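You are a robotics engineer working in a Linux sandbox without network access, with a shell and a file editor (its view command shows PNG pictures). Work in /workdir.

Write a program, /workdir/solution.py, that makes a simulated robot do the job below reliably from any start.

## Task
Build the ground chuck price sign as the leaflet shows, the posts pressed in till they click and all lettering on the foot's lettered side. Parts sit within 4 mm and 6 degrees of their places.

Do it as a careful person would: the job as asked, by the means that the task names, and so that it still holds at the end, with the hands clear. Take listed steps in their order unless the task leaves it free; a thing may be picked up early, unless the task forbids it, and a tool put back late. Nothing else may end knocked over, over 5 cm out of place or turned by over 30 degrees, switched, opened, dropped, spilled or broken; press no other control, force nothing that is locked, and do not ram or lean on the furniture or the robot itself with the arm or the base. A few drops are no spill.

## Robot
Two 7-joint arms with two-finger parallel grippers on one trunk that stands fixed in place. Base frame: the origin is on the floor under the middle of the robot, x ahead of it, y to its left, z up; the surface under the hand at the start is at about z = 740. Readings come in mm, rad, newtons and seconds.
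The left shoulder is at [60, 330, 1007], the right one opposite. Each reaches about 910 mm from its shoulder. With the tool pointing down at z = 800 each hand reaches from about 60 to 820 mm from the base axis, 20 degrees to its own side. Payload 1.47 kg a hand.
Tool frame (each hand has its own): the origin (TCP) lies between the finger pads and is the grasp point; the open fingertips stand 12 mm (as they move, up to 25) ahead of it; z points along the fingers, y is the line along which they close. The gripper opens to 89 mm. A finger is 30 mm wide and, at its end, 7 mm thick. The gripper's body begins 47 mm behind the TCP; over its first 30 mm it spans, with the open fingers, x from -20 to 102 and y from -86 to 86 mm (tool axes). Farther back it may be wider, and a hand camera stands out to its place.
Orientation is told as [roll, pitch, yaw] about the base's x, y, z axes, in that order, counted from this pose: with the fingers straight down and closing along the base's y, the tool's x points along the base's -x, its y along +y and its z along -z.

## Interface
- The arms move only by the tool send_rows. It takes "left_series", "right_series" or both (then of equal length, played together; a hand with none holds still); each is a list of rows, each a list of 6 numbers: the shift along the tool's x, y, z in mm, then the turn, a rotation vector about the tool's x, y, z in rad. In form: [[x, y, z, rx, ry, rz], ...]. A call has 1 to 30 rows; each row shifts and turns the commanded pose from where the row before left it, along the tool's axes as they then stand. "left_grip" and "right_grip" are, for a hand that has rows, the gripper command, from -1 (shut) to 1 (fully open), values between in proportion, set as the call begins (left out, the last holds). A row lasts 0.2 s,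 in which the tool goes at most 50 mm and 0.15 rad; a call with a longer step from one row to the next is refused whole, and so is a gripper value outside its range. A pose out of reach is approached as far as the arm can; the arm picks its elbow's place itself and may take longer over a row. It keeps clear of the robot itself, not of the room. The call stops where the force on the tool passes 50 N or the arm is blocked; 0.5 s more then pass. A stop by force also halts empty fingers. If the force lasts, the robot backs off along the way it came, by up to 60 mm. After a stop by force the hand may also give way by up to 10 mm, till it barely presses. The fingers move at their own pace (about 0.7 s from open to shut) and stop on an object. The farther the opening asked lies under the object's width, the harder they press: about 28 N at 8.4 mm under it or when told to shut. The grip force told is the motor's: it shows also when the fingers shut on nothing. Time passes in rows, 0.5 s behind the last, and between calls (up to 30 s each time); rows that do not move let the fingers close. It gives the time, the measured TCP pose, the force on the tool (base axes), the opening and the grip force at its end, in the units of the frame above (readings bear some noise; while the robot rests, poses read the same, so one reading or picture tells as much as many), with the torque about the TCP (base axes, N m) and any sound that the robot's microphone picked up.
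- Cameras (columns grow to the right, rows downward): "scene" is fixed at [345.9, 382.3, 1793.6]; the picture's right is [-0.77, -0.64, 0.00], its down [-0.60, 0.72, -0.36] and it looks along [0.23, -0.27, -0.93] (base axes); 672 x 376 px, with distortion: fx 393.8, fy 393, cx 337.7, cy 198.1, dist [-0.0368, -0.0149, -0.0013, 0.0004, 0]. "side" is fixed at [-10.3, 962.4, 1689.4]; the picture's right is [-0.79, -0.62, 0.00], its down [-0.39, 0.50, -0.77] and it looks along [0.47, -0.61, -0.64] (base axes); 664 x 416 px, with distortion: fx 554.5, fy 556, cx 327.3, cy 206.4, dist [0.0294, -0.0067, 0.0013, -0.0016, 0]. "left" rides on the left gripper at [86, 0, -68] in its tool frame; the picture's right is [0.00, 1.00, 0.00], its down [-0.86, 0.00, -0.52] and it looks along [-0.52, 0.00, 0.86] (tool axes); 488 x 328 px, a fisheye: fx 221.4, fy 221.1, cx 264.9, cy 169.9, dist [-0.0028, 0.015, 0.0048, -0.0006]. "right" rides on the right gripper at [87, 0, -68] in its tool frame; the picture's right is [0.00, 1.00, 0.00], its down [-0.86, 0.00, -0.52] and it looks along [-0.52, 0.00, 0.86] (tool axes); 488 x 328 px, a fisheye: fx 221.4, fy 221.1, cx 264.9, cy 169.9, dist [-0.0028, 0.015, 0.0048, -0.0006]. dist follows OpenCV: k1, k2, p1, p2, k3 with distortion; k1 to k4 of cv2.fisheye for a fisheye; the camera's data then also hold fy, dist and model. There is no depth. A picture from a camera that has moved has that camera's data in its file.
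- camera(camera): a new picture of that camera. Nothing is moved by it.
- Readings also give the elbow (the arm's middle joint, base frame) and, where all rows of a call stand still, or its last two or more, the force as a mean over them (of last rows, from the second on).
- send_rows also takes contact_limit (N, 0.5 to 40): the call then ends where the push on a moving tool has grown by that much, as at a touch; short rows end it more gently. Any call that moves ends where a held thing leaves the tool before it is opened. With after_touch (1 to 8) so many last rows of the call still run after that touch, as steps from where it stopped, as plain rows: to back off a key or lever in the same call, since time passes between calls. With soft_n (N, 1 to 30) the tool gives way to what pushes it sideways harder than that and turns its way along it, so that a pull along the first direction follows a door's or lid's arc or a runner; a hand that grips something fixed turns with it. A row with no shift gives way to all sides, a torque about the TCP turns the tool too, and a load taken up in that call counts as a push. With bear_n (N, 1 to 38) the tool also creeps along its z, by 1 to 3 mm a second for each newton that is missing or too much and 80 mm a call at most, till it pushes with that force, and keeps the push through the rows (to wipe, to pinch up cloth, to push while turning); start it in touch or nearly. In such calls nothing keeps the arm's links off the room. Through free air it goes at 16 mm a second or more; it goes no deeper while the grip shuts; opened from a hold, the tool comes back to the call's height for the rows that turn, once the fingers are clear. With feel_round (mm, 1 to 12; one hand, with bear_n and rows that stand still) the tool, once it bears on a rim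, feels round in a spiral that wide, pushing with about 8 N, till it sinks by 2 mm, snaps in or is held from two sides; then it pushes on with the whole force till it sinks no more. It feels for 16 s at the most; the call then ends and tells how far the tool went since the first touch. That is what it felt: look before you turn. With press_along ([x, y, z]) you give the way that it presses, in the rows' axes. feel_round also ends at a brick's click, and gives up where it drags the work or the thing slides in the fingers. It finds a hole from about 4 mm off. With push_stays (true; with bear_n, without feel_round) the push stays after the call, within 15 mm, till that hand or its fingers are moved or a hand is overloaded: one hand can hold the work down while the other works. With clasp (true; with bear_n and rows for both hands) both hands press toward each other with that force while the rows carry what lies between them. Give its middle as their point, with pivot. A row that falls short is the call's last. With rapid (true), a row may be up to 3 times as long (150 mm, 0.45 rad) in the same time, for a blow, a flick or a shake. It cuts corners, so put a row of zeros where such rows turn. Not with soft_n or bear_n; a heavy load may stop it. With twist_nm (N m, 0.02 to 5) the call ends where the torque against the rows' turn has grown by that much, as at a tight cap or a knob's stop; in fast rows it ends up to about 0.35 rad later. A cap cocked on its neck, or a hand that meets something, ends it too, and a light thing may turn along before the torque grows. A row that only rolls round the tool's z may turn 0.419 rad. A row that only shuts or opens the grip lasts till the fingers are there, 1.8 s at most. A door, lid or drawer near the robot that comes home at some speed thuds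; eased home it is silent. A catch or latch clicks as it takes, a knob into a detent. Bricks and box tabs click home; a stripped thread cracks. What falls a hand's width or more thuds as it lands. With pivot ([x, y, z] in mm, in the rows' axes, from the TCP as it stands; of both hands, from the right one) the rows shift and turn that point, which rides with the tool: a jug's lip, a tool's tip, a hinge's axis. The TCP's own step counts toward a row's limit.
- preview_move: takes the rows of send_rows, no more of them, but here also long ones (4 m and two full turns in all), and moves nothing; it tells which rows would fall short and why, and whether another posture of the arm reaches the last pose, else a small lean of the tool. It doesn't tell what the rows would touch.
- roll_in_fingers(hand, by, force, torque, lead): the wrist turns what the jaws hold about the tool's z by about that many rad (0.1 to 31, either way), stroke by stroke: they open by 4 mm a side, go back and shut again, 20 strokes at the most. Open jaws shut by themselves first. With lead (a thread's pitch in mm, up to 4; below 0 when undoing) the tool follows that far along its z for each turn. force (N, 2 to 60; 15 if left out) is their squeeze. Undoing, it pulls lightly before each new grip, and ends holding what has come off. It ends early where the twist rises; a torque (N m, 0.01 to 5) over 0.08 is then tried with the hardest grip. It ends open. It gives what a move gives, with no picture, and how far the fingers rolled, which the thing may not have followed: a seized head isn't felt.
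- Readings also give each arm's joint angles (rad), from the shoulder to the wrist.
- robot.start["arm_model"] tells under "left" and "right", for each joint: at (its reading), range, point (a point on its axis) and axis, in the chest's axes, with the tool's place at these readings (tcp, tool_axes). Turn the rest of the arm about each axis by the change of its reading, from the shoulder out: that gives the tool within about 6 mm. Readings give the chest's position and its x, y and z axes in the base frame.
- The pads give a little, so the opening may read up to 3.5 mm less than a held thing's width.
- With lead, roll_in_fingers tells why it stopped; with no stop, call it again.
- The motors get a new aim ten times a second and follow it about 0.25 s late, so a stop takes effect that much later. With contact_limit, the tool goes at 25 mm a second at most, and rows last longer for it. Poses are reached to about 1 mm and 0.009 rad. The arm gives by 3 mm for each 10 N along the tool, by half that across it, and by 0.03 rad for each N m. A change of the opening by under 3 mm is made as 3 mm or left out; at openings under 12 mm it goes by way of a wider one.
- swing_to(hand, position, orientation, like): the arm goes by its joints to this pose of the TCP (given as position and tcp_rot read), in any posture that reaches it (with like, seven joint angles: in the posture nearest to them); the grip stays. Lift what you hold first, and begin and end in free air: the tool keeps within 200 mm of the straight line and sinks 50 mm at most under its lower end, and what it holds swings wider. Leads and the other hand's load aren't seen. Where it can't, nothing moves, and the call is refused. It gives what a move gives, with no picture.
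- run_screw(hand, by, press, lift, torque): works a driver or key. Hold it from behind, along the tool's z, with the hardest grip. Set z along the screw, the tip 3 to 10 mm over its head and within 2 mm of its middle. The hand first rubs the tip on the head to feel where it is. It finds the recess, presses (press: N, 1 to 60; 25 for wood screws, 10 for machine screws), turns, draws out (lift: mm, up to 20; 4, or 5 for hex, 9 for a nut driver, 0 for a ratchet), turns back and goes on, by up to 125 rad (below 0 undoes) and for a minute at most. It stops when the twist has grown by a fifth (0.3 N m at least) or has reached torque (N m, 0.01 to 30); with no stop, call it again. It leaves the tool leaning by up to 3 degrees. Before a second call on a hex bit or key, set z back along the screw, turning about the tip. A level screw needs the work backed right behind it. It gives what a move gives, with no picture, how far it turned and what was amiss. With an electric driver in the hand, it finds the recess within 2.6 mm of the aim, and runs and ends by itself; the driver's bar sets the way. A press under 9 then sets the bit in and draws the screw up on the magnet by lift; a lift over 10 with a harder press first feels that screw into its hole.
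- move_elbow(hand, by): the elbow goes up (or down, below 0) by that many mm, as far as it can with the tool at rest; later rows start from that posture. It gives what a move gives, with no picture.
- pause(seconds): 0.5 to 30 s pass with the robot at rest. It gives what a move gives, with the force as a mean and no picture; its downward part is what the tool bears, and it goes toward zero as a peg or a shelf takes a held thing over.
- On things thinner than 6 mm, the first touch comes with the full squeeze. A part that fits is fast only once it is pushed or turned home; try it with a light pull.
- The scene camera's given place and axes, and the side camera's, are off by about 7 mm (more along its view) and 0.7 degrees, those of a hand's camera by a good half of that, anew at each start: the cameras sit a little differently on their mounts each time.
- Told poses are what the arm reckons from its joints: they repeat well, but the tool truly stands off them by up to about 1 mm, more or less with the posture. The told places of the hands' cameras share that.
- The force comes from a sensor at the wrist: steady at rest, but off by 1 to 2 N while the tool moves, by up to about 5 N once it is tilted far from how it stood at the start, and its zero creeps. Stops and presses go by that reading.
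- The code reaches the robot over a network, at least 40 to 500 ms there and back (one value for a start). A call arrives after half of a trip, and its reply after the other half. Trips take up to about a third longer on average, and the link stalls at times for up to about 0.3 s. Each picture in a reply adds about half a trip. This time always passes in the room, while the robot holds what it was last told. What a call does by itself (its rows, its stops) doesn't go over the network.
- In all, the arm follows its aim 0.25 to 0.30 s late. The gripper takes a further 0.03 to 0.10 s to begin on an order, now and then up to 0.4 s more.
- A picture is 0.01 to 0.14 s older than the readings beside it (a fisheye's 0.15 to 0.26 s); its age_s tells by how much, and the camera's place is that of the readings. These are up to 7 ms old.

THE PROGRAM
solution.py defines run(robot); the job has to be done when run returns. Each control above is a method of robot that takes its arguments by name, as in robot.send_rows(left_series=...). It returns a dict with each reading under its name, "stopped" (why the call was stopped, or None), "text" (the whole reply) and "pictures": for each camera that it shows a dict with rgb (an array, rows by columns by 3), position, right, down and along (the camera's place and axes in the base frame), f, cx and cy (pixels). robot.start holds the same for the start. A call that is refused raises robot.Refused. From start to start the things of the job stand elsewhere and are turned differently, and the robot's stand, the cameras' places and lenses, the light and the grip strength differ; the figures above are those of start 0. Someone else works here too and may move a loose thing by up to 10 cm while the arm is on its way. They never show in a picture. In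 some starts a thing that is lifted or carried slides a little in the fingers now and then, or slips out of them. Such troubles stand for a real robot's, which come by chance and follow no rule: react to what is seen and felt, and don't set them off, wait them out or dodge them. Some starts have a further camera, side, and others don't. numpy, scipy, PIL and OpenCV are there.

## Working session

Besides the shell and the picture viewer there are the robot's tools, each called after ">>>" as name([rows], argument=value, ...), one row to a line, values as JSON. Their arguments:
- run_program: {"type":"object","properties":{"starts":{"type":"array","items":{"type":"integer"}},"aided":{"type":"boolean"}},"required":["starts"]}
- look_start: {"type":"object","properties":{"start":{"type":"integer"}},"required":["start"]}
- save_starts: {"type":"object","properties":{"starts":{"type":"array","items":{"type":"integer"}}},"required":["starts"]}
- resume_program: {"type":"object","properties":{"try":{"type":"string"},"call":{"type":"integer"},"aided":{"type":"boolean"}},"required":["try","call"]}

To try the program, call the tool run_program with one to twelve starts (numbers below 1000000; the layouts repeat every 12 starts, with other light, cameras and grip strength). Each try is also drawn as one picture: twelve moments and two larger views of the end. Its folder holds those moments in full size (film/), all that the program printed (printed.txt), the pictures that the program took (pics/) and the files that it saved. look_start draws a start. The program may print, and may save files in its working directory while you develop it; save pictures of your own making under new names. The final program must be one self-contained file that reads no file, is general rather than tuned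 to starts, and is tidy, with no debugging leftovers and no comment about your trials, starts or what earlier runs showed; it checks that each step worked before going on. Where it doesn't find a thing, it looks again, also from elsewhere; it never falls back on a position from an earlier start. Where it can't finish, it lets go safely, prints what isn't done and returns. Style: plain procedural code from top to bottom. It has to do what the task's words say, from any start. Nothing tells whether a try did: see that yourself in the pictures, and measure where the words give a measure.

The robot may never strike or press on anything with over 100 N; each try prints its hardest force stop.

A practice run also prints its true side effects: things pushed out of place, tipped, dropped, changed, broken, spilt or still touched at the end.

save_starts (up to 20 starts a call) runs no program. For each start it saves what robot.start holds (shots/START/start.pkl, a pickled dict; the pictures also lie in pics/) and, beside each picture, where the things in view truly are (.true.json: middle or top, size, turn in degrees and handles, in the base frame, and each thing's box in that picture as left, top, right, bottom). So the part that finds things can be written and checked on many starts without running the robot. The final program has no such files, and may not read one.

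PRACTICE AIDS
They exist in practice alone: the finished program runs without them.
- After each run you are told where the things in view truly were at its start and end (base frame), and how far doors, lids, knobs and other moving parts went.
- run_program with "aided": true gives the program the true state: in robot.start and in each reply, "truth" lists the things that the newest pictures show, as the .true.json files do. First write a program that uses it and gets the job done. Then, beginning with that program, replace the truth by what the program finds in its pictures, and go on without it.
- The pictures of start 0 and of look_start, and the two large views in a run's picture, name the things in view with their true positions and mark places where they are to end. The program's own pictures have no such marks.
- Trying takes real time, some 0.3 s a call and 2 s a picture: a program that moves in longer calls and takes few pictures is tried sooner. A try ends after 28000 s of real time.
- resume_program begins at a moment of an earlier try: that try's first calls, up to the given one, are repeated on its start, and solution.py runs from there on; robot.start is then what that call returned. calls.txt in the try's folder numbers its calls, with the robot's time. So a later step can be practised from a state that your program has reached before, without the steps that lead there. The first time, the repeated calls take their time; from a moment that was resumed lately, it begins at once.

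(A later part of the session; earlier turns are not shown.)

>>> run_program(starts=[12,13,14,15,16,17,18,19,20,21,22,23], aided=true)

```text
start 12: the program ran to its end; ended at 97 s after 79 calls; force stops 0; side effects: none; picture: runs/007_start12/film.png
truly, at the start (base frame, mm): price rail middle [663.0, 366.0, 751.0], turned 91.0 degrees; dollar tile middle [381.0, -215.0, 746.0], turned 12.0 degrees; figure three tile middle [586.0, -316.0, 746.0], turned -175.0 degrees; point tile middle [588.0, -197.0, 772.0], turned -106.0 degrees; figure nine tile middle [710.0, 24.0, 746.0], turned -95.0 degrees; figure eight tile middle [730.0, -96.0, 746.0], turned 175.0 degrees; ground chuck panel middle [594.0, 387.0, 774.0], turned -87.0 degrees; cross bar middle [733.0, 433.0, 755.0], turned -88.0 degrees; offer flag middle [725.0, 142.0, 777.0], turned -111.0 degrees; grooved post middle [817.0, -51.0, 828.0], turned -82.0 degrees; grooved post middle [825.0, -110.0, 828.0], turned -82.0 degrees; figure four tile middle [528.0, -198.0, 781.0], turned -90.0 degrees; tile holder middle [528.0, -230.0, 750.0], turned -90.0 degrees; figure seven tile middle [633.0, -198.0, 781.0], turned -90.0 degrees; figure six tile middle [528.0, -326.0, 780.0], turned -90.0 degrees; tile holder middle [633.0, -230.0, 750.0], turned -90.0 degrees
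truly, at the end (base frame, mm): price rail middle [663.0, 366.0, 751.0], turned 91.0 degrees; dollar tile middle [381.0, -215.0, 746.0], turned 12.0 degrees; figure three tile middle [586.0, -316.0, 746.0], turned -175.0 degrees; point tile middle [588.0, -197.0, 772.0], turned -106.0 degrees; figure nine tile middle [710.0, 24.0, 746.0], turned -95.0 degrees; figure eight tile middle [730.0, -96.0, 746.0], turned 175.0 degrees; ground chuck panel middle [594.0, 387.0, 774.0], turned -87.0 degrees; cross bar middle [733.0, 433.0, 755.0], turned -88.0 degrees; offer flag middle [725.0, 142.0, 777.0], turned -111.0 degrees; grooved post middle [817.0, -51.0, 828.0], turned -82.0 degrees; grooved post middle [825.0, -110.0, 828.0], turned -82.0 degrees; ground round panel middle [508.0, 430.0, 774.0], turned -90.0 degrees; panel holder middle [508.0, 430.0, 748.0], turned -90.0 degrees; figure six tile middle [528.0, -326.0, 780.0], turned -90.0 degrees; panel holder middle [594.0, 387.0, 748.0], turned -87.0 degrees; tile holder middle [528.0, -230.0, 750.0], turned -90.0 degrees
t hand out of reach, approached as far as the arm can: row 1 (row 1: joint 7 at its end (1 is at the shoulder); short by 5.0 mm and 0.14 rad)']
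stopped stopped in row 11 (left hand): the force on the tool changed by as much as was asked; the commanded pose now lies on the row's line, as far along as the tool got
touch 89 [319.9, 430.2, 752.7] [0.0, -0.004, 0.0] F [0.0, -0.5, -0.2] gap 88.7 0.1 stop stopped in row 11 (left hand): the force on the tool changed by as much as was asked; the commanded pose now lies on the row's line, as far along as the tool got ["stopped in row 11 (left hand): the force on the tool changed by as much as was asked; the commanded pose now lies on the row's line, as far along as the tool got"]
stopped stopped in row 8 (left hand): the force on the tool changed by as much as was asked; the commanded pose now lies on the row's line, as far along as the tool got
touch 0 [320.4, 430.3, 764.7] [-0.002, -0.005, 0.002] F [0.4, -0.2, 0.1] gap 0.0 23.0 stop stopped in row 8 (left hand): the force on the tool changed by as much as was asked; the commanded pose now lies on the row's line, as far along as the tool got ["stopped in row 8 (left hand): the force on the tool changed by as much as was asked; the commanded pose now lies on the row's line, as far along as the tool got"]
stopped stopped in row 12 (right hand): the force on the tool changed by as much as was asked; the commanded pose now lies on the row's line, as far along as the tool got
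touch 89 [320.0, -431.0, 752.2] [-0.002, 0.007, -0.003] F [-0.3, 0.4, 0.6] gap 88.7 0.3 stop stopped in row 12 (right hand): the force on the tool changed by as much as was asked; the commanded pose now lies on the row's line, as far along as the tool got ["stopped in row 12 (right hand): the force on the tool changed by as much as was asked; the commanded pose now lies on the row's line, as far along as the tool got"]
stopped stopped in row 7 (right hand): the force on the tool changed by as much as was asked; the commanded pose now lies on the row's line, as far along as the tool got
touch 0 [320.1, -429.9, 764.2] [-0.003, 0.007, -0.004] F [-0.6, 0.2, 0.9] gap 0.0 22.8 stop stopped in row 7 (right hand): the force on the tool changed by as much as was asked; the commanded pose now lies on the row's line, as far along as the tool got ["stopped in row 7 (right hand): the force on the tool changed by as much as was asked; the commanded pose now lies on the row's line, as far along as the tool got"]

start 13: the program ran to its end; ended at 97 s after 79 calls; force stops 0; side effects: none; picture: runs/007_start13/film.png
truly, at the start (base frame, mm): price rail middle [688.0, 382.0, 751.0], turned 100.0 degrees; dollar tile middle [400.0, -152.0, 746.0], turned -87.0 degrees; figure three tile middle [681.0, -311.0, 746.0], turned 5.0 degrees; point tile middle [465.0, 12.0, 746.0], turned 100.0 degrees; figure nine tile middle [403.0, -106.0, 746.0], turned 119.0 degrees; figure eight tile middle [886.0, -245.0, 746.0], turned 137.0 degrees; ground chuck panel middle [606.0, 301.0, 774.0], turned -93.0 degrees; cross bar middle [746.0, 345.0, 755.0], turned -90.0 degrees; offer flag middle [727.0, -96.0, 777.0], turned -73.0 degrees; grooved post middle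 [738.0, -235.0, 828.0], turned -90.0 degrees; grooved post middle [738.0, -295.0, 828.0], turned -90.0 degrees; ground round panel middle [508.0, 330.0, 774.0], turned -90.0 degrees; panel holder middle [508.0, 330.0, 748.0], turned -90.0 degrees; sign foot middle [608.0, 0.0, 758.0], turned -90.0 degrees; panel holder middle [606.0, 301.0, 748.0], turned -93.0 degrees; figure six tile middle [528.0, -426.0, 780.0], turned -90.0 degrees
truly, at the end (base frame, mm): price rail middle [688.0, 382.0, 751.0], turned 100.0 degrees; dollar tile middle [400.0, -152.0, 746.0], turned -87.0 degrees; figure three tile middle [681.0, -311.0, 746.0], turned 5.0 degrees; point tile middle [465.0, 12.0, 746.0], turned 100.0 degrees; figure nine tile middle [403.0, -106.0, 746.0], turned 119.0 degrees; figure eight tile middle [886.0, -245.0, 746.0], turned 137.0 degrees; ground chuck panel middle [606.0, 301.0, 774.0], turned -93.0 degrees; cross bar middle [746.0, 345.0, 755.0], turned -90.0 degrees; offer flag middle [727.0, -96.0, 777.0], turned -73.0 degrees; grooved post middle [738.0, -235.0, 828.0], turned -90.0 degrees; grooved post middle [738.0, -295.0, 828.0], turned -90.0 degrees; figure six tile middle [528.0, -426.0, 780.0], turned -90.0 degrees; ground round panel middle [508.0, 330.0, 774.0], turned -90.0 degrees; panel holder middle [508.0, 330.0, 748.0], turned -90.0 degrees; tile holder middle [528.0, -330.0, 750.0], turned -90.0 degrees; figure four tile middle [528.0, -298.0, 781.0], turned -90.0 degrees
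'right hand out of reach, approached as far as the arm can: row 1 (row 1: joint 7 at its end (1 is at the shoulder); short by 4.0 mm and 0.14 rad)']
stopped stopped in row 12 (left hand): the force on the tool changed by as much as was asked; the commanded pose now lies on the row's line, as far along as the tool got
touch 89 [319.9, 429.8, 752.3] [0.0, 0.003, 0.004] F [-0.2, -0.4, 1.1] gap 88.9 0.3 stop stopped in row 12 (left hand): the force on the tool changed by as much as was asked; the commanded pose now lies on the row's line, as far along as the tool got ["stopped in row 12 (left hand): the force on the tool changed by as much as was asked; the commanded pose now lies on the row's line, as far along as the tool got"]
stopped stopped in row 7 (left hand): the force on the tool changed by as much as was asked; the commanded pose now lies on the row's line, as far along as the tool got
touch 0 [320.2, 429.9, 764.4] [0.0, 0.003, 0.005] F [-0.6, -0.1, 1.1] gap 0.0 22.9 stop stopped in row 7 (left hand): the force on the tool changed by as much as was asked; the commanded pose now lies on the row's line, as far along as the tool got ["stopped in row 7 (left hand): the force on the tool changed by as much as was asked; the commanded pose now lies on the row's line, as far along as the tool got"]
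stopped stopped in row 11 (right hand): the force on the tool changed by as much as was asked; the commanded pose now lies on the row's line, as far along as the tool got
touch 89 [320.1, -430.4, 752.3] [0.002, 0.002, 0.002] F [-0.2, 0.3, 0.8] gap 88.9 0.1 stop stopped in row 11 (right hand): the force on the tool changed by as much as was asked; the commanded pose now lies on the row's line, as far along as the tool got ["stopped in row 11 (right hand): the force on the tool changed by as much as was asked; the commanded pose now lies on the row's line, as far along as the tool got"]
stopped stopped in row 7 (right hand): the force on the tool changed by as much as was asked; the commanded pose now lies on the row's line, as far along as the tool got
touch 0 [320.1, -429.4, 764.4] [0.004, 0.002, 0.002] F [-0.4, -0.2, 1.0] gap 0.0 22.8 stop stopped in row 7 (right hand): the force on the tool changed by as much as was asked; the commanded pose now lies on the row's line, as far along as the tool got ["stopped in row 7 (right hand): the force on the tool changed by as much as was asked; the commanded pose now lies on the row's line, as far along as the tool got"]

start 14: the program ran to its end; ended at 121 s after 80 calls; force stops 0; side effects: none; picture: runs/007_start14/film.png
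truly, at the start (base frame, mm): price rail middle [676.0, 472.0, 751.0], turned -90.0 degrees; dollar tile middle [819.0, -206.0, 746.0], turned 147.0 degrees; figure three tile middle [625.0, -403.0, 772.0], turned 59.0 degrees; point tile middle [580.0, -252.0, 746.0], turned -167.0 degrees; figure nine tile middle [558.0, -439.0, 746.0], turned 47.0 degrees; figure eight tile middle [421.0, -7.0, 746.0], turned 179.0 degrees; ground chuck panel middle [599.0, 466.0, 774.0], turned -83.0 degrees; cross bar middle [735.0, 459.0, 755.0], turned -95.0 degrees; offer flag middle [742.0, 101.0, 777.0], turned -116.0 degrees; grooved post middle [732.0, -136.0, 828.0], turned -94.0 degrees; grooved post middle [728.0, -196.0, 828.0], turned -94.0 degrees; figure four tile middle [528.0, -198.0, 781.0], turned -90.0 degrees; sign foot middle [608.0, 100.0, 758.0], turned -90.0 degrees; ground round panel middle [508.0, 430.0, 774.0], turned -90.0 degrees; tile holder middle [528.0, -230.0, 750.0], turned -90.0 degrees; figure six tile middle [528.0, -326.0, 780.0], turned -90.0 degrees
truly, at the end (base frame, mm): price rail middle [676.0, 472.0, 751.0], turned -90.0 degrees; dollar tile middle [819.0, -206.0, 746.0], turned 147.0 degrees; figure three tile middle [625.0, -403.0, 772.0], turned 59.0 degrees; point tile middle [580.0, -252.0, 746.0], turned -167.0 degrees; figure nine tile middle [558.0, -439.0, 746.0], turned 47.0 degrees; figure eight tile middle [421.0, -7.0, 746.0], turned 179.0 degrees; ground chuck panel middle [599.0, 466.0, 774.0], turned -83.0 degrees; cross bar middle [735.0, 459.0, 755.0], turned -95.0 degrees; offer flag middle [742.0, 101.0, 777.0], turned -116.0 degrees; grooved post middle [732.0, -136.0, 828.0], turned -94.0 degrees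; grooved post middle [728.0, -196.0, 828.0], turned -94.0 degrees; ground round panel middle [508.0, 430.0, 774.0], turned -90.0 degrees; panel holder middle [508.0, 430.0, 748.0], turned -90.0 degrees; figure six tile middle [528.0, -326.0, 780.0], turned -90.0 degrees; panel holder middle [599.0, 466.0, 748.0], turned -83.0 degrees; tile holder middle [528.0, -230.0, 750.0], turned -90.0 degrees
089, 0.0] F [0.1, 0.1, 0.1] gap 88.8 0.0 stop None []
 [619.8, -48.0, 1009.5] [-0.001, 0.087, 0.003] F [0.1, 0.4, -0.4] gap 88.8 0.0 stop None []
stopped stopped in row 11 (left hand): the force on the tool changed by as much as was asked; the commanded pose now lies on the row's line, as far along as the tool got
touch 89 [319.1, 430.7, 752.4] [-0.002, -0.002, -0.002] F [0.2, -0.3, 1.9] gap 88.8 0.1 stop stopped in row 11 (left hand): the force on the tool changed by as much as was asked; the commanded pose now lies on the row's line, as far along as the tool got ["stopped in row 11 (left hand): the force on the tool changed by as much as was asked; the commanded pose now lies on the row's line, as far along as the tool got"]
stopped stopped in row 7 (left hand): the force on the tool changed by as much as was asked; the commanded pose now lies on the row's line, as far along as the tool got
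touch 0 [319.6, 430.1, 764.6] [-0.004, -0.002, -0.002] F [-0.1, 0.1, 0.3] gap 0.0 22.4 stop stopped in row 7 (left hand): the force on the tool changed by as much as was asked; the commanded pose now lies on the row's line, as far along as the tool got ["stopped in row 7 (left hand): the force on the tool changed by as much as was asked; the commanded pose now lies on the row's line, as far along as the tool got"]
stopped stopped in row 11 (right hand): the force on the tool changed by as much as was asked; the commanded pose now lies on the row's line, as far along as the tool got
touch 89 [320.4, -430.1, 751.8] [0.0, 0.009, -0.005] F [0.8, 0.2, 0.8] gap 88.8 0.0 stop stopped in row 11 (right hand): the force on the tool changed by as much as was asked; the commanded pose now lies on the row's line, as far along as the tool got ["stopped in row 11 (right hand): the force on the tool changed by as much as was asked; the commanded pose now lies on the row's line, as far along as the tool got"]
stopped stopped in row 7 (right hand): the force on the tool changed by as much as was asked; the commanded pose now lies on the row's line, as far along as the tool got
touch 0 [319.7, -429.6, 764.1] [0.0, 0.009, -0.005] F [0.0, 0.5, 0.8] gap 0.0 18.8 stop stopped in row 7 (right hand): the force on the tool changed by as much as was asked; the commanded pose now lies on the row's line, as far along as the tool got ["stopped in row 7 (right hand): the force on the tool changed by as much as was asked; the commanded pose now lies on the row's line, as far along as the tool got"]

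start 15: the program ran to its end; ended at 110 s after 79 calls; force stops 0; side effects: none; picture: runs/007_start15/film.png
truly, at the start (base frame, mm): price rail middle [693.0, 395.0, 751.0], turned 101.0 degrees; dollar tile middle [423.0, -86.0, 746.0], turned 120.0 degrees; figure three tile middle [383.0, -342.0, 746.0], turned -72.0 degrees; point tile middle [815.0, -1.0, 746.0], turned -48.0 degrees; figure nine tile middle [457.0, 52.0, 746.0], turned 122.0 degrees; figure eight tile middle [631.0, -562.0, 746.0], turned 102.0 degrees; ground chuck panel middle [607.0, 333.0, 774.0], turned -83.0 degrees; cross bar middle [754.0, 362.0, 755.0], turned -91.0 degrees; offer flag middle [718.0, 12.0, 777.0], turned -100.0 degrees; grooved post middle [726.0, -179.0, 828.0], turned -75.0 degrees; grooved post middle [741.0, -237.0, 828.0], turned -75.0 degrees; figure four tile middle [528.0, -298.0, 781.0], turned -90.0 degrees; ground round panel middle [508.0, 330.0, 774.0], turned -90.0 degrees; tile holder middle [528.0, -330.0, 750.0], turned -90.0 degrees; panel holder middle [508.0, 330.0, 748.0], turned -90.0 degrees; figure seven tile middle [633.0, -298.0, 781.0], turned -90.0 degrees
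truly, at the end (base frame, mm): price rail middle [693.0, 395.0, 751.0], turned 101.0 degrees; dollar tile middle [423.0, -86.0, 746.0], turned 120.0 degrees; figure three tile middle [383.0, -342.0, 746.0], turned -72.0 degrees; point tile middle [815.0, -1.0, 746.0], turned -48.0 degrees; figure nine tile middle [457.0, 52.0, 746.0], turned 122.0 degrees; figure eight tile middle [631.0, -562.0, 746.0], turned 102.0 degrees; ground chuck panel middle [607.0, 333.0, 774.0], turned -83.0 degrees; cross bar middle [754.0, 362.0, 755.0], turned -91.0 degrees; offer flag middle [718.0, 12.0, 777.0], turned -100.0 degrees; grooved post middle [726.0, -179.0, 828.0], turned -75.0 degrees; grooved post middle [741.0, -237.0, 828.0], turned -75.0 degrees; figure six tile middle [528.0, -426.0, 780.0], turned -90.0 degrees; ground round panel middle [508.0, 330.0, 774.0], turned -90.0 degrees; panel holder middle [508.0, 330.0, 748.0], turned -90.0 degrees; tile holder middle [528.0, -330.0, 750.0], turned -90.0 degrees; figure four tile middle [528.0, -298.0, 781.0], turned -90.0 degrees
.089, -0.002] F [0.0, -0.3, 0.2] gap 88.8 0.1 stop None []
 [620.8, -49.3, 1009.5] [-0.002, 0.087, -0.003] F [0.1, 0.4, -0.3] gap 88.8 0.1 stop None []
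stopped stopped in row 12 (left hand): the force on the tool changed by as much as was asked; the commanded pose now lies on the row's line, as far along as the tool got
touch 89 [320.3, 429.5, 752.2] [0.002, 0.004, -0.002] F [-2.4, -0.2, 4.6] gap 88.8 0.3 stop stopped in row 12 (left hand): the force on the tool changed by as much as was asked; the commanded pose now lies on the row's line, as far along as the tool got ["stopped in row 12 (left hand): the force on the tool changed by as much as was asked; the commanded pose now lies on the row's line, as far along as the tool got"]
stopped stopped in row 8 (left hand): the force on the tool changed by as much as was asked; the commanded pose now lies on the row's line, as far along as the tool got
touch 0 [319.7, 430.2, 764.4] [0.004, 0.004, 0.0] F [-0.7, 0.0, 0.9] gap 0.0 18.6 stop stopped in row 8 (left hand): the force on the tool changed by as much as was asked; the commanded pose now lies on the row's line, as far along as the tool got ["stopped in row 8 (left hand): the force on the tool changed by as much as was asked; the commanded pose now lies on the row's line, as far along as the tool got"]
stopped stopped in row 12 (right hand): the force on the tool changed by as much as was asked; the commanded pose now lies on the row's line, as far along as the tool got
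touch 89 [320.3, -430.2, 752.2] [0.0, -0.002, 0.0] F [0.1, -0.2, 0.5] gap 88.8 0.0 stop stopped in row 12 (right hand): the force on the tool changed by as much as was asked; the commanded pose now lies on the row's line, as far along as the tool got ["stopped in row 12 (right hand): the force on the tool changed by as much as was asked; the commanded pose now lies on the row's line, as far along as the tool got"]
stopped stopped in row 7 (right hand): the force on the tool changed by as much as was asked; the commanded pose now lies on the row's line, as far along as the tool got
touch 0 [319.5, -429.6, 764.5] [-0.002, -0.002, 0.0] F [0.2, 0.1, 0.8] gap 0.0 22.6 stop stopped in row 7 (right hand): the force on the tool changed by as much as was asked; the commanded pose now lies on the row's line, as far along as the tool got ["stopped in row 7 (right hand): the force on the tool changed by as much as was asked; the commanded pose now lies on the row's line, as far along as the tool got"]

start 16: the program ran to its end; ended at 113 s after 79 calls; force stops 0; side effects: none; picture: runs/007_start16/film.png
truly, at the start (base frame, mm): price rail middle [652.0, 280.0, 751.0], turned -94.0 degrees; dollar tile middle [426.0, -289.0, 746.0], turned 7.0 degrees; figure three tile middle [588.0, -310.0, 772.0], turned 51.0 degrees; point tile middle [566.0, -520.0, 746.0], turned 126.0 degrees; figure nine tile middle [849.0, -278.0, 746.0], turned -128.0 degrees; figure eight tile middle [330.0, -70.0, 746.0], turned -44.0 degrees; ground chuck panel middle [583.0, 282.0, 774.0], turned -87.0 degrees; cross bar middle [730.0, 313.0, 755.0], turned -92.0 degrees; offer flag middle [724.0, 78.0, 777.0], turned -112.0 degrees; grooved post middle [720.0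, -252.0, 828.0], turned -94.0 degrees; grooved post middle [716.0, -312.0, 828.0], turned -94.0 degrees; ground round panel middle [508.0, 330.0, 774.0], turned -90.0 degrees; figure four tile middle [528.0, -298.0, 781.0], turned -90.0 degrees; sign foot middle [608.0, 0.0, 758.0], turned -90.0 degrees; panel holder middle [583.0, 282.0, 748.0], turned -87.0 degrees; panel holder middle [508.0, 330.0, 748.0], turned -90.0 degrees
truly, at the end (base frame, mm): price rail middle [652.0, 280.0, 751.0], turned -94.0 degrees; dollar tile middle [426.0, -289.0, 746.0], turned 7.0 degrees; figure three tile middle [588.0, -310.0, 772.0], turned 51.0 degrees; point tile middle [566.0, -520.0, 746.0], turned 126.0 degrees; figure nine tile middle [849.0, -278.0, 746.0], turned -128.0 degrees; figure eight tile middle [330.0, -70.0, 746.0], turned -44.0 degrees; ground chuck panel middle [583.0, 282.0, 774.0], turned -87.0 degrees; cross bar middle [730.0, 313.0, 755.0], turned -92.0 degrees; offer flag middle [724.0, 78.0, 777.0], turned -112.0 degrees; grooved post middle [720.0, -252.0, 828.0], turned -94.0 degrees; grooved post middle [716.0, -312.0, 828.0], turned -94.0 degrees; figure six tile middle [528.0, -426.0, 780.0], turned -90.0 degrees; ground round panel middle [508.0, 330.0, 774.0], turned -90.0 degrees; panel holder middle [508.0, 330.0, 748.0], turned -90.0 degrees; tile holder middle [528.0, -330.0, 750.0], turned -90.0 degrees; figure four tile middle [528.0, -298.0, 781.0], turned -90.0 degrees
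 0.002] F [-0.1, 0.1, -0.1] gap 88.8 0.1 stop None []
 [620.0, -49.1, 1010.7] [0.002, 0.089, 0.003] F [0.1, -0.1, -0.3] gap 88.8 0.0 stop None []
stopped stopped in row 12 (left hand): the force on the tool changed by as much as was asked; the commanded pose now lies on the row's line, as far along as the tool got
touch 89 [320.4, 430.7, 752.7] [0.003, 0.002, -0.004] F [-0.2, 0.9, 1.2] gap 88.8 0.0 stop stopped in row 12 (left hand): the force on the tool changed by as much as was asked; the commanded pose now lies on the row's line, as far along as the tool got ["stopped in row 12 (left hand): the force on the tool changed by as much as was asked; the commanded pose now lies on the row's line, as far along as the tool got"]
stopped stopped in row 8 (left hand): the force on the tool changed by as much as was asked; the commanded pose now lies on the row's line, as far along as the tool got
touch 0 [320.5, 430.0, 764.3] [0.005, 0.002, -0.002] F [-0.5, 0.7, 0.9] gap 0.0 23.0 stop stopped in row 8 (left hand): the force on the tool changed by as much as was asked; the commanded pose now lies on the row's line, as far along as the tool got ["stopped in row 8 (left hand): the force on the tool changed by as much as was asked; the commanded pose now lies on the row's line, as far along as the tool got"]
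stopped stopped in row 12 (right hand): the force on the tool changed by as much as was asked; the commanded pose now lies on the row's line, as far along as the tool got
touch 89 [319.9, -430.9, 752.2] [-0.002, 0.0, -0.003] F [-0.1, -0.3, 0.9] gap 88.8 0.1 stop stopped in row 12 (right hand): the force on the tool changed by as much as was asked; the commanded pose now lies on the row's line, as far along as the tool got ["stopped in row 12 (right hand): the force on the tool changed by as much as was asked; the commanded pose now lies on the row's line, as far along as the tool got"]
stopped stopped in row 8 (right hand): the force on the tool changed by as much as was asked; the commanded pose now lies on the row's line, as far along as the tool got
touch 0 [320.2, -429.7, 764.3] [-0.002, 0.0, -0.003] F [0.5, 0.2, 0.0] gap 0.0 22.6 stop stopped in row 8 (right hand): the force on the tool changed by as much as was asked; the commanded pose now lies on the row's line, as far along as the tool got ["stopped in row 8 (right hand): the force on the tool changed by as much as was asked; the commanded pose now lies on the row's line, as far along as the tool got"]

start 17: the program ran to its end; ended at 118 s after 79 calls; force stops 0; side effects: none; picture: runs/007_start17/film.png
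truly, at the start (base frame, mm): price rail middle [681.0, 385.0, 751.0], turned -87.0 degrees; dollar tile middle [633.0, -61.0, 746.0], turned -95.0 degrees; figure three tile middle [404.0, -212.0, 746.0], turned 6.0 degrees; point tile middle [461.0, 53.0, 746.0], turned -63.0 degrees; figure nine tile middle [688.0, -413.0, 746.0], turned 162.0 degrees; figure eight tile middle [413.0, -95.0, 746.0], turned -167.0 degrees; ground chuck panel middle [596.0, 446.0, 774.0], turned -82.0 degrees; cross bar middle [740.0, 426.0, 755.0], turned -95.0 degrees; offer flag middle [724.0, 174.0, 777.0], turned -87.0 degrees; grooved post middle [845.0, -14.0, 828.0], turned -93.0 degrees; grooved post middle [842.0, -74.0, 828.0], turned -93.0 degrees; figure four tile middle [528.0, -198.0, 781.0], turned -90.0 degrees; tile holder middle [528.0, -230.0, 750.0], turned -90.0 degrees; figure six tile middle [528.0, -326.0, 780.0], turned -90.0 degrees; figure seven tile middle [633.0, -198.0, 781.0], turned -90.0 degrees; tile holder middle [633.0, -230.0, 750.0], turned -90.0 degrees
truly, at the end (base frame, mm): price rail middle [681.0, 385.0, 751.0], turned -87.0 degrees; dollar tile middle [633.0, -61.0, 746.0], turned -95.0 degrees; figure three tile middle [404.0, -212.0, 746.0], turned 6.0 degrees; point tile middle [461.0, 53.0, 746.0], turned -63.0 degrees; figure nine tile middle [688.0, -413.0, 746.0], turned 162.0 degrees; figure eight tile middle [413.0, -95.0, 746.0], turned -167.0 degrees; ground chuck panel middle [596.0, 446.0, 774.0], turned -82.0 degrees; cross bar middle [740.0, 426.0, 755.0], turned -95.0 degrees; offer flag middle [724.0, 174.0, 777.0], turned -87.0 degrees; grooved post middle [845.0, -14.0, 828.0], turned -93.0 degrees; grooved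 post middle [842.0, -74.0, 828.0], turned -93.0 degrees; ground round panel middle [508.0, 430.0, 774.0], turned -90.0 degrees; panel holder middle [508.0, 430.0, 748.0], turned -90.0 degrees; figure six tile middle [528.0, -326.0, 780.0], turned -90.0 degrees; panel holder middle [596.0, 446.0, 748.0], turned -82.0 degrees; tile holder middle [528.0, -230.0, 750.0], turned -90.0 degrees
.085, -0.002] F [0.0, 0.1, 0.1] gap 88.8 0.1 stop None []
 [620.0, -49.5, 1010.0] [0.002, 0.091, -0.003] F [0.0, 0.3, 0.8] gap 88.8 0.0 stop None []
stopped stopped in row 12 (left hand): the force on the tool changed by as much as was asked; the commanded pose now lies on the row's line, as far along as the tool got
touch 89 [319.5, 429.5, 752.6] [0.004, 0.003, 0.003] F [-0.5, 0.7, 1.3] gap 88.8 0.0 stop stopped in row 12 (left hand): the force on the tool changed by as much as was asked; the commanded pose now lies on the row's line, as far along as the tool got ["stopped in row 12 (left hand): the force on the tool changed by as much as was asked; the commanded pose now lies on the row's line, as far along as the tool got"]
stopped stopped in row 7 (left hand): the force on the tool changed by as much as was asked; the commanded pose now lies on the row's line, as far along as the tool got
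touch 0 [320.0, 430.3, 764.6] [0.006, 0.003, 0.005] F [-0.1, 0.4, 0.7] gap 0.0 22.3 stop stopped in row 7 (left hand): the force on the tool changed by as much as was asked; the commanded pose now lies on the row's line, as far along as the tool got ["stopped in row 7 (left hand): the force on the tool changed by as much as was asked; the commanded pose now lies on the row's line, as far along as the tool got"]
stopped stopped in row 12 (right hand): the force on the tool changed by as much as was asked; the commanded pose now lies on the row's line, as far along as the tool got
touch 89 [320.2, -429.1, 752.5] [-0.002, 0.0, 0.007] F [0.5, -0.4, 0.8] gap 88.8 0.4 stop stopped in row 12 (right hand): the force on the tool changed by as much as was asked; the commanded pose now lies on the row's line, as far along as the tool got ["stopped in row 12 (right hand): the force on the tool changed by as much as was asked; the commanded pose now lies on the row's line, as far along as the tool got"]
stopped stopped in row 7 (right hand): the force on the tool changed by as much as was asked; the commanded pose now lies on the row's line, as far along as the tool got
touch 0 [319.6, -430.4, 764.5] [-0.003, 0.0, 0.005] F [-0.2, -0.5, 1.3] gap 0.0 22.6 stop stopped in row 7 (right hand): the force on the tool changed by as much as was asked; the commanded pose now lies on the row's line, as far along as the tool got ["stopped in row 7 (right hand): the force on the tool changed by as much as was asked; the commanded pose now lies on the row's line, as far along as the tool got"]

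start 18: the program ran to its end; ended at 90 s after 78 calls; force stops 0; side effects: none; picture: runs/007_start18/film.png
truly, at the start (base frame, mm): price rail middle [670.0, 564.0, 751.0], turned 82.0 degrees; dollar tile middle [386.0, -45.0, 746.0], turned -111.0 degrees; figure three tile middle [731.0, 68.0, 746.0], turned -173.0 degrees; point tile middle [482.0, 255.0, 746.0], turned -171.0 degrees; figure nine tile middle [523.0, 133.0, 746.0], turned -9.0 degrees; figure eight tile middle [628.0, -337.0, 746.0], turned -76.0 degrees; ground chuck panel middle [592.0, 535.0, 774.0], turned -94.0 degrees; cross bar middle [739.0, 444.0, 755.0], turned -85.0 degrees; offer flag middle [723.0, 192.0, 777.0], turned -103.0 degrees; grooved post middle [763.0, -53.0, 828.0], turned -92.0 degrees; grooved post middle [761.0, -113.0, 828.0], turned -92.0 degrees; figure four tile middle [508.0, -134.0, 781.0], turned -80.0 degrees; tile holder middle [514.0, -165.0, 750.0], turned -80.0 degrees; figure seven tile middle [633.0, -98.0, 781.0], turned -90.0 degrees; figure six tile middle [531.0, -260.0, 780.0], turned -80.0 degrees; ground round panel middle [508.0, 530.0, 774.0], turned -90.0 degrees
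truly, at the end (base frame, mm): price rail middle [670.0, 564.0, 751.0], turned 82.0 degrees; dollar tile middle [386.0, -45.0, 746.0], turned -111.0 degrees; figure three tile middle [731.0, 68.0, 746.0], turned -173.0 degrees; point tile middle [482.0, 255.0, 746.0], turned -171.0 degrees; figure nine tile middle [523.0, 133.0, 746.0], turned -9.0 degrees; figure eight tile middle [628.0, -337.0, 746.0], turned -76.0 degrees; ground chuck panel middle [592.0, 535.0, 774.0], turned -94.0 degrees; cross bar middle [739.0, 444.0, 755.0], turned -85.0 degrees; offer flag middle [723.0, 192.0, 777.0], turned -103.0 degrees; grooved post middle [763.0, -53.0, 828.0], turned -92.0 degrees; grooved post middle [761.0, -113.0, 828.0], turned -92.0 degrees; ground round panel middle [508.0, 530.0, 774.0], turned -90.0 degrees; panel holder middle [508.0, 530.0, 748.0], turned -90.0 degrees; figure six tile middle [531.0, -260.0, 780.0], turned -80.0 degrees; panel holder middle [592.0, 535.0, 748.0], turned -94.0 degrees; tile holder middle [514.0, -165.0, 750.0], turned -80.0 degrees
ght hand out of reach, approached as far as the arm can: row 2 (row 2: joint 1 at its end (1 is at the shoulder); short by 4.0 mm and 0.122 rad)']
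stopped stopped in row 11 (left hand): the force on the tool changed by as much as was asked; the commanded pose now lies on the row's line, as far along as the tool got
touch 89 [319.9, 430.0, 752.6] [0.0, 0.003, -0.003] F [-0.1, -1.0, 2.1] gap 88.9 0.1 stop stopped in row 11 (left hand): the force on the tool changed by as much as was asked; the commanded pose now lies on the row's line, as far along as the tool got ["stopped in row 11 (left hand): the force on the tool changed by as much as was asked; the commanded pose now lies on the row's line, as far along as the tool got"]
stopped stopped in row 8 (left hand): the force on the tool changed by as much as was asked; the commanded pose now lies on the row's line, as far along as the tool got
touch 0 [320.2, 431.2, 764.6] [0.0, 0.003, -0.003] F [-0.1, -0.1, 1.0] gap 0.0 22.4 stop stopped in row 8 (left hand): the force on the tool changed by as much as was asked; the commanded pose now lies on the row's line, as far along as the tool got ["stopped in row 8 (left hand): the force on the tool changed by as much as was asked; the commanded pose now lies on the row's line, as far along as the tool got"]
stopped stopped in row 11 (right hand): the force on the tool changed by as much as was asked; the commanded pose now lies on the row's line, as far along as the tool got
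touch 89 [320.2, -429.7, 752.4] [-0.002, 0.003, 0.005] F [0.4, -0.1, 0.7] gap 88.9 0.0 stop stopped in row 11 (right hand): the force on the tool changed by as much as was asked; the commanded pose now lies on the row's line, as far along as the tool got ["stopped in row 11 (right hand): the force on the tool changed by as much as was asked; the commanded pose now lies on the row's line, as far along as the tool got"]
stopped stopped in row 7 (right hand): the force on the tool changed by as much as was asked; the commanded pose now lies on the row's line, as far along as the tool got
touch 0 [320.2, -430.1, 764.4] [-0.005, 0.003, 0.005] F [0.3, 0.4, 0.7] gap 0.0 22.9 stop stopped in row 7 (right hand): the force on the tool changed by as much as was asked; the commanded pose now lies on the row's line, as far along as the tool got ["stopped in row 7 (right hand): the force on the tool changed by as much as was asked; the commanded pose now lies on the row's line, as far along as the tool got"]

start 19: the program ran to its end; ended at 122 s after 80 calls; force stops 0; side effects: none; picture: runs/007_start19/film.png
truly, at the start (base frame, mm): price rail middle [679.0, 275.0, 751.0], turned -84.0 degrees; dollar tile middle [461.0, -58.0, 746.0], turned -129.0 degrees; figure three tile middle [374.0, -109.0, 746.0], turned 27.0 degrees; point tile middle [361.0, -344.0, 746.0], turned 124.0 degrees; figure nine tile middle [716.0, -60.0, 746.0], turned -167.0 degrees; figure eight tile middle [702.0, -247.0, 746.0], turned 3.0 degrees; ground chuck panel middle [608.0, 356.0, 774.0], turned -87.0 degrees; cross bar middle [734.0, 300.0, 755.0], turned -87.0 degrees; offer flag middle [722.0, 59.0, 777.0], turned -96.0 degrees; grooved post middle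 [844.0, -182.0, 828.0], turned -108.0 degrees; grooved post middle [826.0, -239.0, 828.0], turned -108.0 degrees; figure four tile middle [528.0, -298.0, 781.0], turned -90.0 degrees; ground round panel middle [508.0, 330.0, 774.0], turned -90.0 degrees; panel holder middle [508.0, 330.0, 748.0], turned -90.0 degrees; tile holder middle [528.0, -330.0, 750.0], turned -90.0 degrees; figure seven tile middle [633.0, -298.0, 781.0], turned -90.0 degrees
truly, at the end (base frame, mm): price rail middle [679.0, 275.0, 751.0], turned -84.0 degrees; dollar tile middle [461.0, -58.0, 746.0], turned -129.0 degrees; figure three tile middle [374.0, -109.0, 746.0], turned 27.0 degrees; point tile middle [361.0, -344.0, 746.0], turned 124.0 degrees; figure nine tile middle [716.0, -60.0, 746.0], turned -167.0 degrees; figure eight tile middle [702.0, -247.0, 746.0], turned 3.0 degrees; ground chuck panel middle [608.0, 356.0, 774.0], turned -87.0 degrees; cross bar middle [734.0, 300.0, 755.0], turned -87.0 degrees; offer flag middle [722.0, 59.0, 777.0], turned -96.0 degrees; grooved post middle [844.0, -182.0, 828.0], turned -108.0 degrees; grooved post middle [826.0, -239.0, 828.0], turned -108.0 degrees; figure six tile middle [528.0, -426.0, 780.0], turned -90.0 degrees; ground round panel middle [508.0, 330.0, 774.0], turned -90.0 degrees; panel holder middle [508.0, 330.0, 748.0], turned -90.0 degrees; tile holder middle [528.0, -330.0, 750.0], turned -90.0 degrees; figure four tile middle [528.0, -298.0, 781.0], turned -90.0 degrees
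 0.086, -0.002] F [0.1, 0.0, 0.0] gap 88.8 0.0 stop None []
 [620.4, -45.8, 1009.7] [-0.002, 0.085, 0.005] F [-0.4, -0.1, -0.1] gap 88.8 0.1 stop None []
stopped stopped in row 12 (left hand): the force on the tool changed by as much as was asked; the commanded pose now lies on the row's line, as far along as the tool got
touch 89 [320.4, 430.3, 752.3] [0.0, 0.002, -0.005] F [-0.3, -0.4, 1.0] gap 88.8 0.0 stop stopped in row 12 (left hand): the force on the tool changed by as much as was asked; the commanded pose now lies on the row's line, as far along as the tool got ["stopped in row 12 (left hand): the force on the tool changed by as much as was asked; the commanded pose now lies on the row's line, as far along as the tool got"]
stopped stopped in row 7 (left hand): the force on the tool changed by as much as was asked; the commanded pose now lies on the row's line, as far along as the tool got
touch 0 [319.8, 429.9, 764.4] [0.0, 0.002, -0.005] F [-0.1, -0.1, 0.2] gap 0.0 22.6 stop stopped in row 7 (left hand): the force on the tool changed by as much as was asked; the commanded pose now lies on the row's line, as far along as the tool got ["stopped in row 7 (left hand): the force on the tool changed by as much as was asked; the commanded pose now lies on the row's line, as far along as the tool got"]
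stopped stopped in row 11 (right hand): the force on the tool changed by as much as was asked; the commanded pose now lies on the row's line, as far along as the tool got
touch 89 [320.6, -430.6, 752.3] [0.004, 0.0, 0.0] F [-0.2, 0.4, 1.1] gap 88.8 0.0 stop stopped in row 11 (right hand): the force on the tool changed by as much as was asked; the commanded pose now lies on the row's line, as far along as the tool got ["stopped in row 11 (right hand): the force on the tool changed by as much as was asked; the commanded pose now lies on the row's line, as far along as the tool got"]
stopped stopped in row 7 (right hand): the force on the tool changed by as much as was asked; the commanded pose now lies on the row's line, as far along as the tool got
touch 0 [320.0, -429.6, 764.3] [0.004, 0.002, 0.0] F [-0.6, 0.1, 1.0] gap 0.0 22.7 stop stopped in row 7 (right hand): the force on the tool changed by as much as was asked; the commanded pose now lies on the row's line, as far along as the tool got ["stopped in row 7 (right hand): the force on the tool changed by as much as was asked; the commanded pose now lies on the row's line, as far along as the tool got"]

start 20: the program ran to its end; ended at 104 s after 80 calls; force stops 0; side effects: none; picture: runs/007_start20/film.png
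truly, at the start (base frame, mm): price rail middle [671.0, 350.0, 751.0], turned -85.0 degrees; dollar tile middle [449.0, -221.0, 746.0], turned -23.0 degrees; figure three tile middle [608.0, -460.0, 746.0], turned 121.0 degrees; point tile middle [886.0, -160.0, 746.0], turned 22.0 degrees; figure nine tile middle [481.0, 90.0, 746.0], turned 146.0 degrees; figure eight tile middle [467.0, -319.0, 754.0], turned 64.0 degrees; ground chuck panel middle [592.0, 390.0, 774.0], turned -97.0 degrees; cross bar middle [765.0, 381.0, 755.0], turned 97.0 degrees; offer flag middle [755.0, 64.0, 777.0], turned -65.0 degrees; grooved post middle [724.0, -158.0, 828.0], turned -96.0 degrees; grooved post middle [718.0, -217.0, 828.0], turned -96.0 degrees; figure four tile middle [528.0, -248.0, 781.0], turned -90.0 degrees; tile holder middle [528.0, -280.0, 750.0], turned -90.0 degrees; figure seven tile middle [633.0, -248.0, 781.0], turned -90.0 degrees; figure six tile middle [528.0, -376.0, 780.0], turned -90.0 degrees; ground round panel middle [508.0, 380.0, 774.0], turned -90.0 degrees
truly, at the end (base frame, mm): price rail middle [671.0, 350.0, 751.0], turned -85.0 degrees; dollar tile middle [449.0, -221.0, 746.0], turned -23.0 degrees; figure three tile middle [608.0, -460.0, 746.0], turned 121.0 degrees; point tile middle [886.0, -160.0, 746.0], turned 22.0 degrees; figure nine tile middle [481.0, 90.0, 746.0], turned 146.0 degrees; figure eight tile middle [467.0, -319.0, 754.0], turned 64.0 degrees; ground chuck panel middle [592.0, 390.0, 774.0], turned -97.0 degrees; cross bar middle [765.0, 381.0, 755.0], turned 97.0 degrees; offer flag middle [755.0, 64.0, 777.0], turned -65.0 degrees; grooved post middle [724.0, -158.0, 828.0], turned -96.0 degrees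; grooved post middle [718.0, -217.0, 828.0], turned -96.0 degrees; ground round panel middle [508.0, 380.0, 774.0], turned -90.0 degrees; panel holder middle [508.0, 380.0, 748.0], turned -90.0 degrees; figure six tile middle [528.0, -376.0, 780.0], turned -90.0 degrees; tile holder middle [528.0, -280.0, 750.0], turned -90.0 degrees; figure four tile middle [528.0, -248.0, 781.0], turned -90.0 degrees
.1, 1009.6] [0.0, 0.084, 0.0] F [0.0, -0.2, -0.1] gap 88.8 0.1 stop None []
 [620.3, -48.5, 1011.5] [0.0, 0.085, -0.002] F [0.0, 0.2, -0.2] gap 88.8 0.0 stop None []
stopped stopped in row 12 (left hand): the force on the tool changed by as much as was asked; the commanded pose now lies on the row's line, as far along as the tool got
touch 89 [320.2, 429.8, 752.1] [0.0, 0.0, 0.0] F [0.1, 0.2, 1.1] gap 88.8 0.1 stop stopped in row 12 (left hand): the force on the tool changed by as much as was asked; the commanded pose now lies on the row's line, as far along as the tool got ["stopped in row 12 (left hand): the force on the tool changed by as much as was asked; the commanded pose now lies on the row's line, as far along as the tool got"]
stopped stopped in row 8 (left hand): the force on the tool changed by as much as was asked; the commanded pose now lies on the row's line, as far along as the tool got
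touch 0 [320.4, 429.5, 764.2] [0.0, 0.0, 0.0] F [-0.3, 0.1, 0.9] gap 0.0 22.5 stop stopped in row 8 (left hand): the force on the tool changed by as much as was asked; the commanded pose now lies on the row's line, as far along as the tool got ["stopped in row 8 (left hand): the force on the tool changed by as much as was asked; the commanded pose now lies on the row's line, as far along as the tool got"]
stopped stopped in row 12 (right hand): the force on the tool changed by as much as was asked; the commanded pose now lies on the row's line, as far along as the tool got
touch 89 [320.1, -430.2, 752.4] [-0.002, 0.0, 0.0] F [0.0, -0.1, 0.6] gap 88.8 0.1 stop stopped in row 12 (right hand): the force on the tool changed by as much as was asked; the commanded pose now lies on the row's line, as far along as the tool got ["stopped in row 12 (right hand): the force on the tool changed by as much as was asked; the commanded pose now lies on the row's line, as far along as the tool got"]
stopped stopped in row 7 (right hand): the force on the tool changed by as much as was asked; the commanded pose now lies on the row's line, as far along as the tool got
touch 0 [319.6, -429.7, 764.3] [-0.004, 0.0, 0.0] F [-0.1, -0.1, 0.2] gap 0.0 22.7 stop stopped in row 7 (right hand): the force on the tool changed by as much as was asked; the commanded pose now lies on the row's line, as far along as the tool got ["stopped in row 7 (right hand): the force on the tool changed by as much as was asked; the commanded pose now lies on the row's line, as far along as the tool got"]

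start 21: the program ran to its end; ended at 98 s after 79 calls; force stops 0; side effects: none; picture: runs/007_start21/film.png
truly, at the start (base frame, mm): price rail middle [682.0, 355.0, 751.0], turned -90.0 degrees; dollar tile middle [714.0, -49.0, 746.0], turned -88.0 degrees; figure three tile middle [909.0, -189.0, 746.0], turned 159.0 degrees; point tile middle [426.0, 34.0, 746.0], turned 96.0 degrees; figure nine tile middle [420.0, -73.0, 746.0], turned 172.0 degrees; figure eight tile middle [498.0, -36.0, 746.0], turned -63.0 degrees; ground chuck panel middle [614.0, 330.0, 774.0], turned -94.0 degrees; cross bar middle [747.0, 417.0, 755.0], turned -83.0 degrees; offer flag middle [732.0, 91.0, 777.0], turned -100.0 degrees; grooved post middle [726.0, -276.0, 828.0], turned -84.0 degrees; grooved post middle [733.0, -336.0, 828.0], turned -84.0 degrees; figure four tile middle [528.0, -298.0, 781.0], turned -90.0 degrees; tile holder middle [528.0, -330.0, 750.0], turned -90.0 degrees; figure seven tile middle [633.0, -298.0, 781.0], turned -90.0 degrees; figure six tile middle [528.0, -426.0, 780.0], turned -90.0 degrees; tile holder middle [633.0, -330.0, 750.0], turned -90.0 degrees
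truly, at the end (base frame, mm): price rail middle [682.0, 355.0, 751.0], turned -90.0 degrees; dollar tile middle [714.0, -49.0, 746.0], turned -88.0 degrees; figure three tile middle [909.0, -189.0, 746.0], turned 159.0 degrees; point tile middle [426.0, 34.0, 746.0], turned 96.0 degrees; figure nine tile middle [420.0, -73.0, 746.0], turned 172.0 degrees; figure eight tile middle [498.0, -36.0, 746.0], turned -63.0 degrees; ground chuck panel middle [614.0, 330.0, 774.0], turned -94.0 degrees; cross bar middle [747.0, 417.0, 755.0], turned -83.0 degrees; offer flag middle [732.0, 91.0, 777.0], turned -100.0 degrees; grooved post middle [726.0, -276.0, 828.0], turned -84.0 degrees; grooved post middle [733.0, -336.0, 828.0], turned -84.0 degrees; figure six tile middle [528.0, -426.0, 780.0], turned -90.0 degrees; ground round panel middle [508.0, 330.0, 774.0], turned -90.0 degrees; panel holder middle [508.0, 330.0, 748.0], turned -90.0 degrees; tile holder middle [528.0, -330.0, 750.0], turned -90.0 degrees; figure four tile middle [528.0, -298.0, 781.0], turned -90.0 degrees
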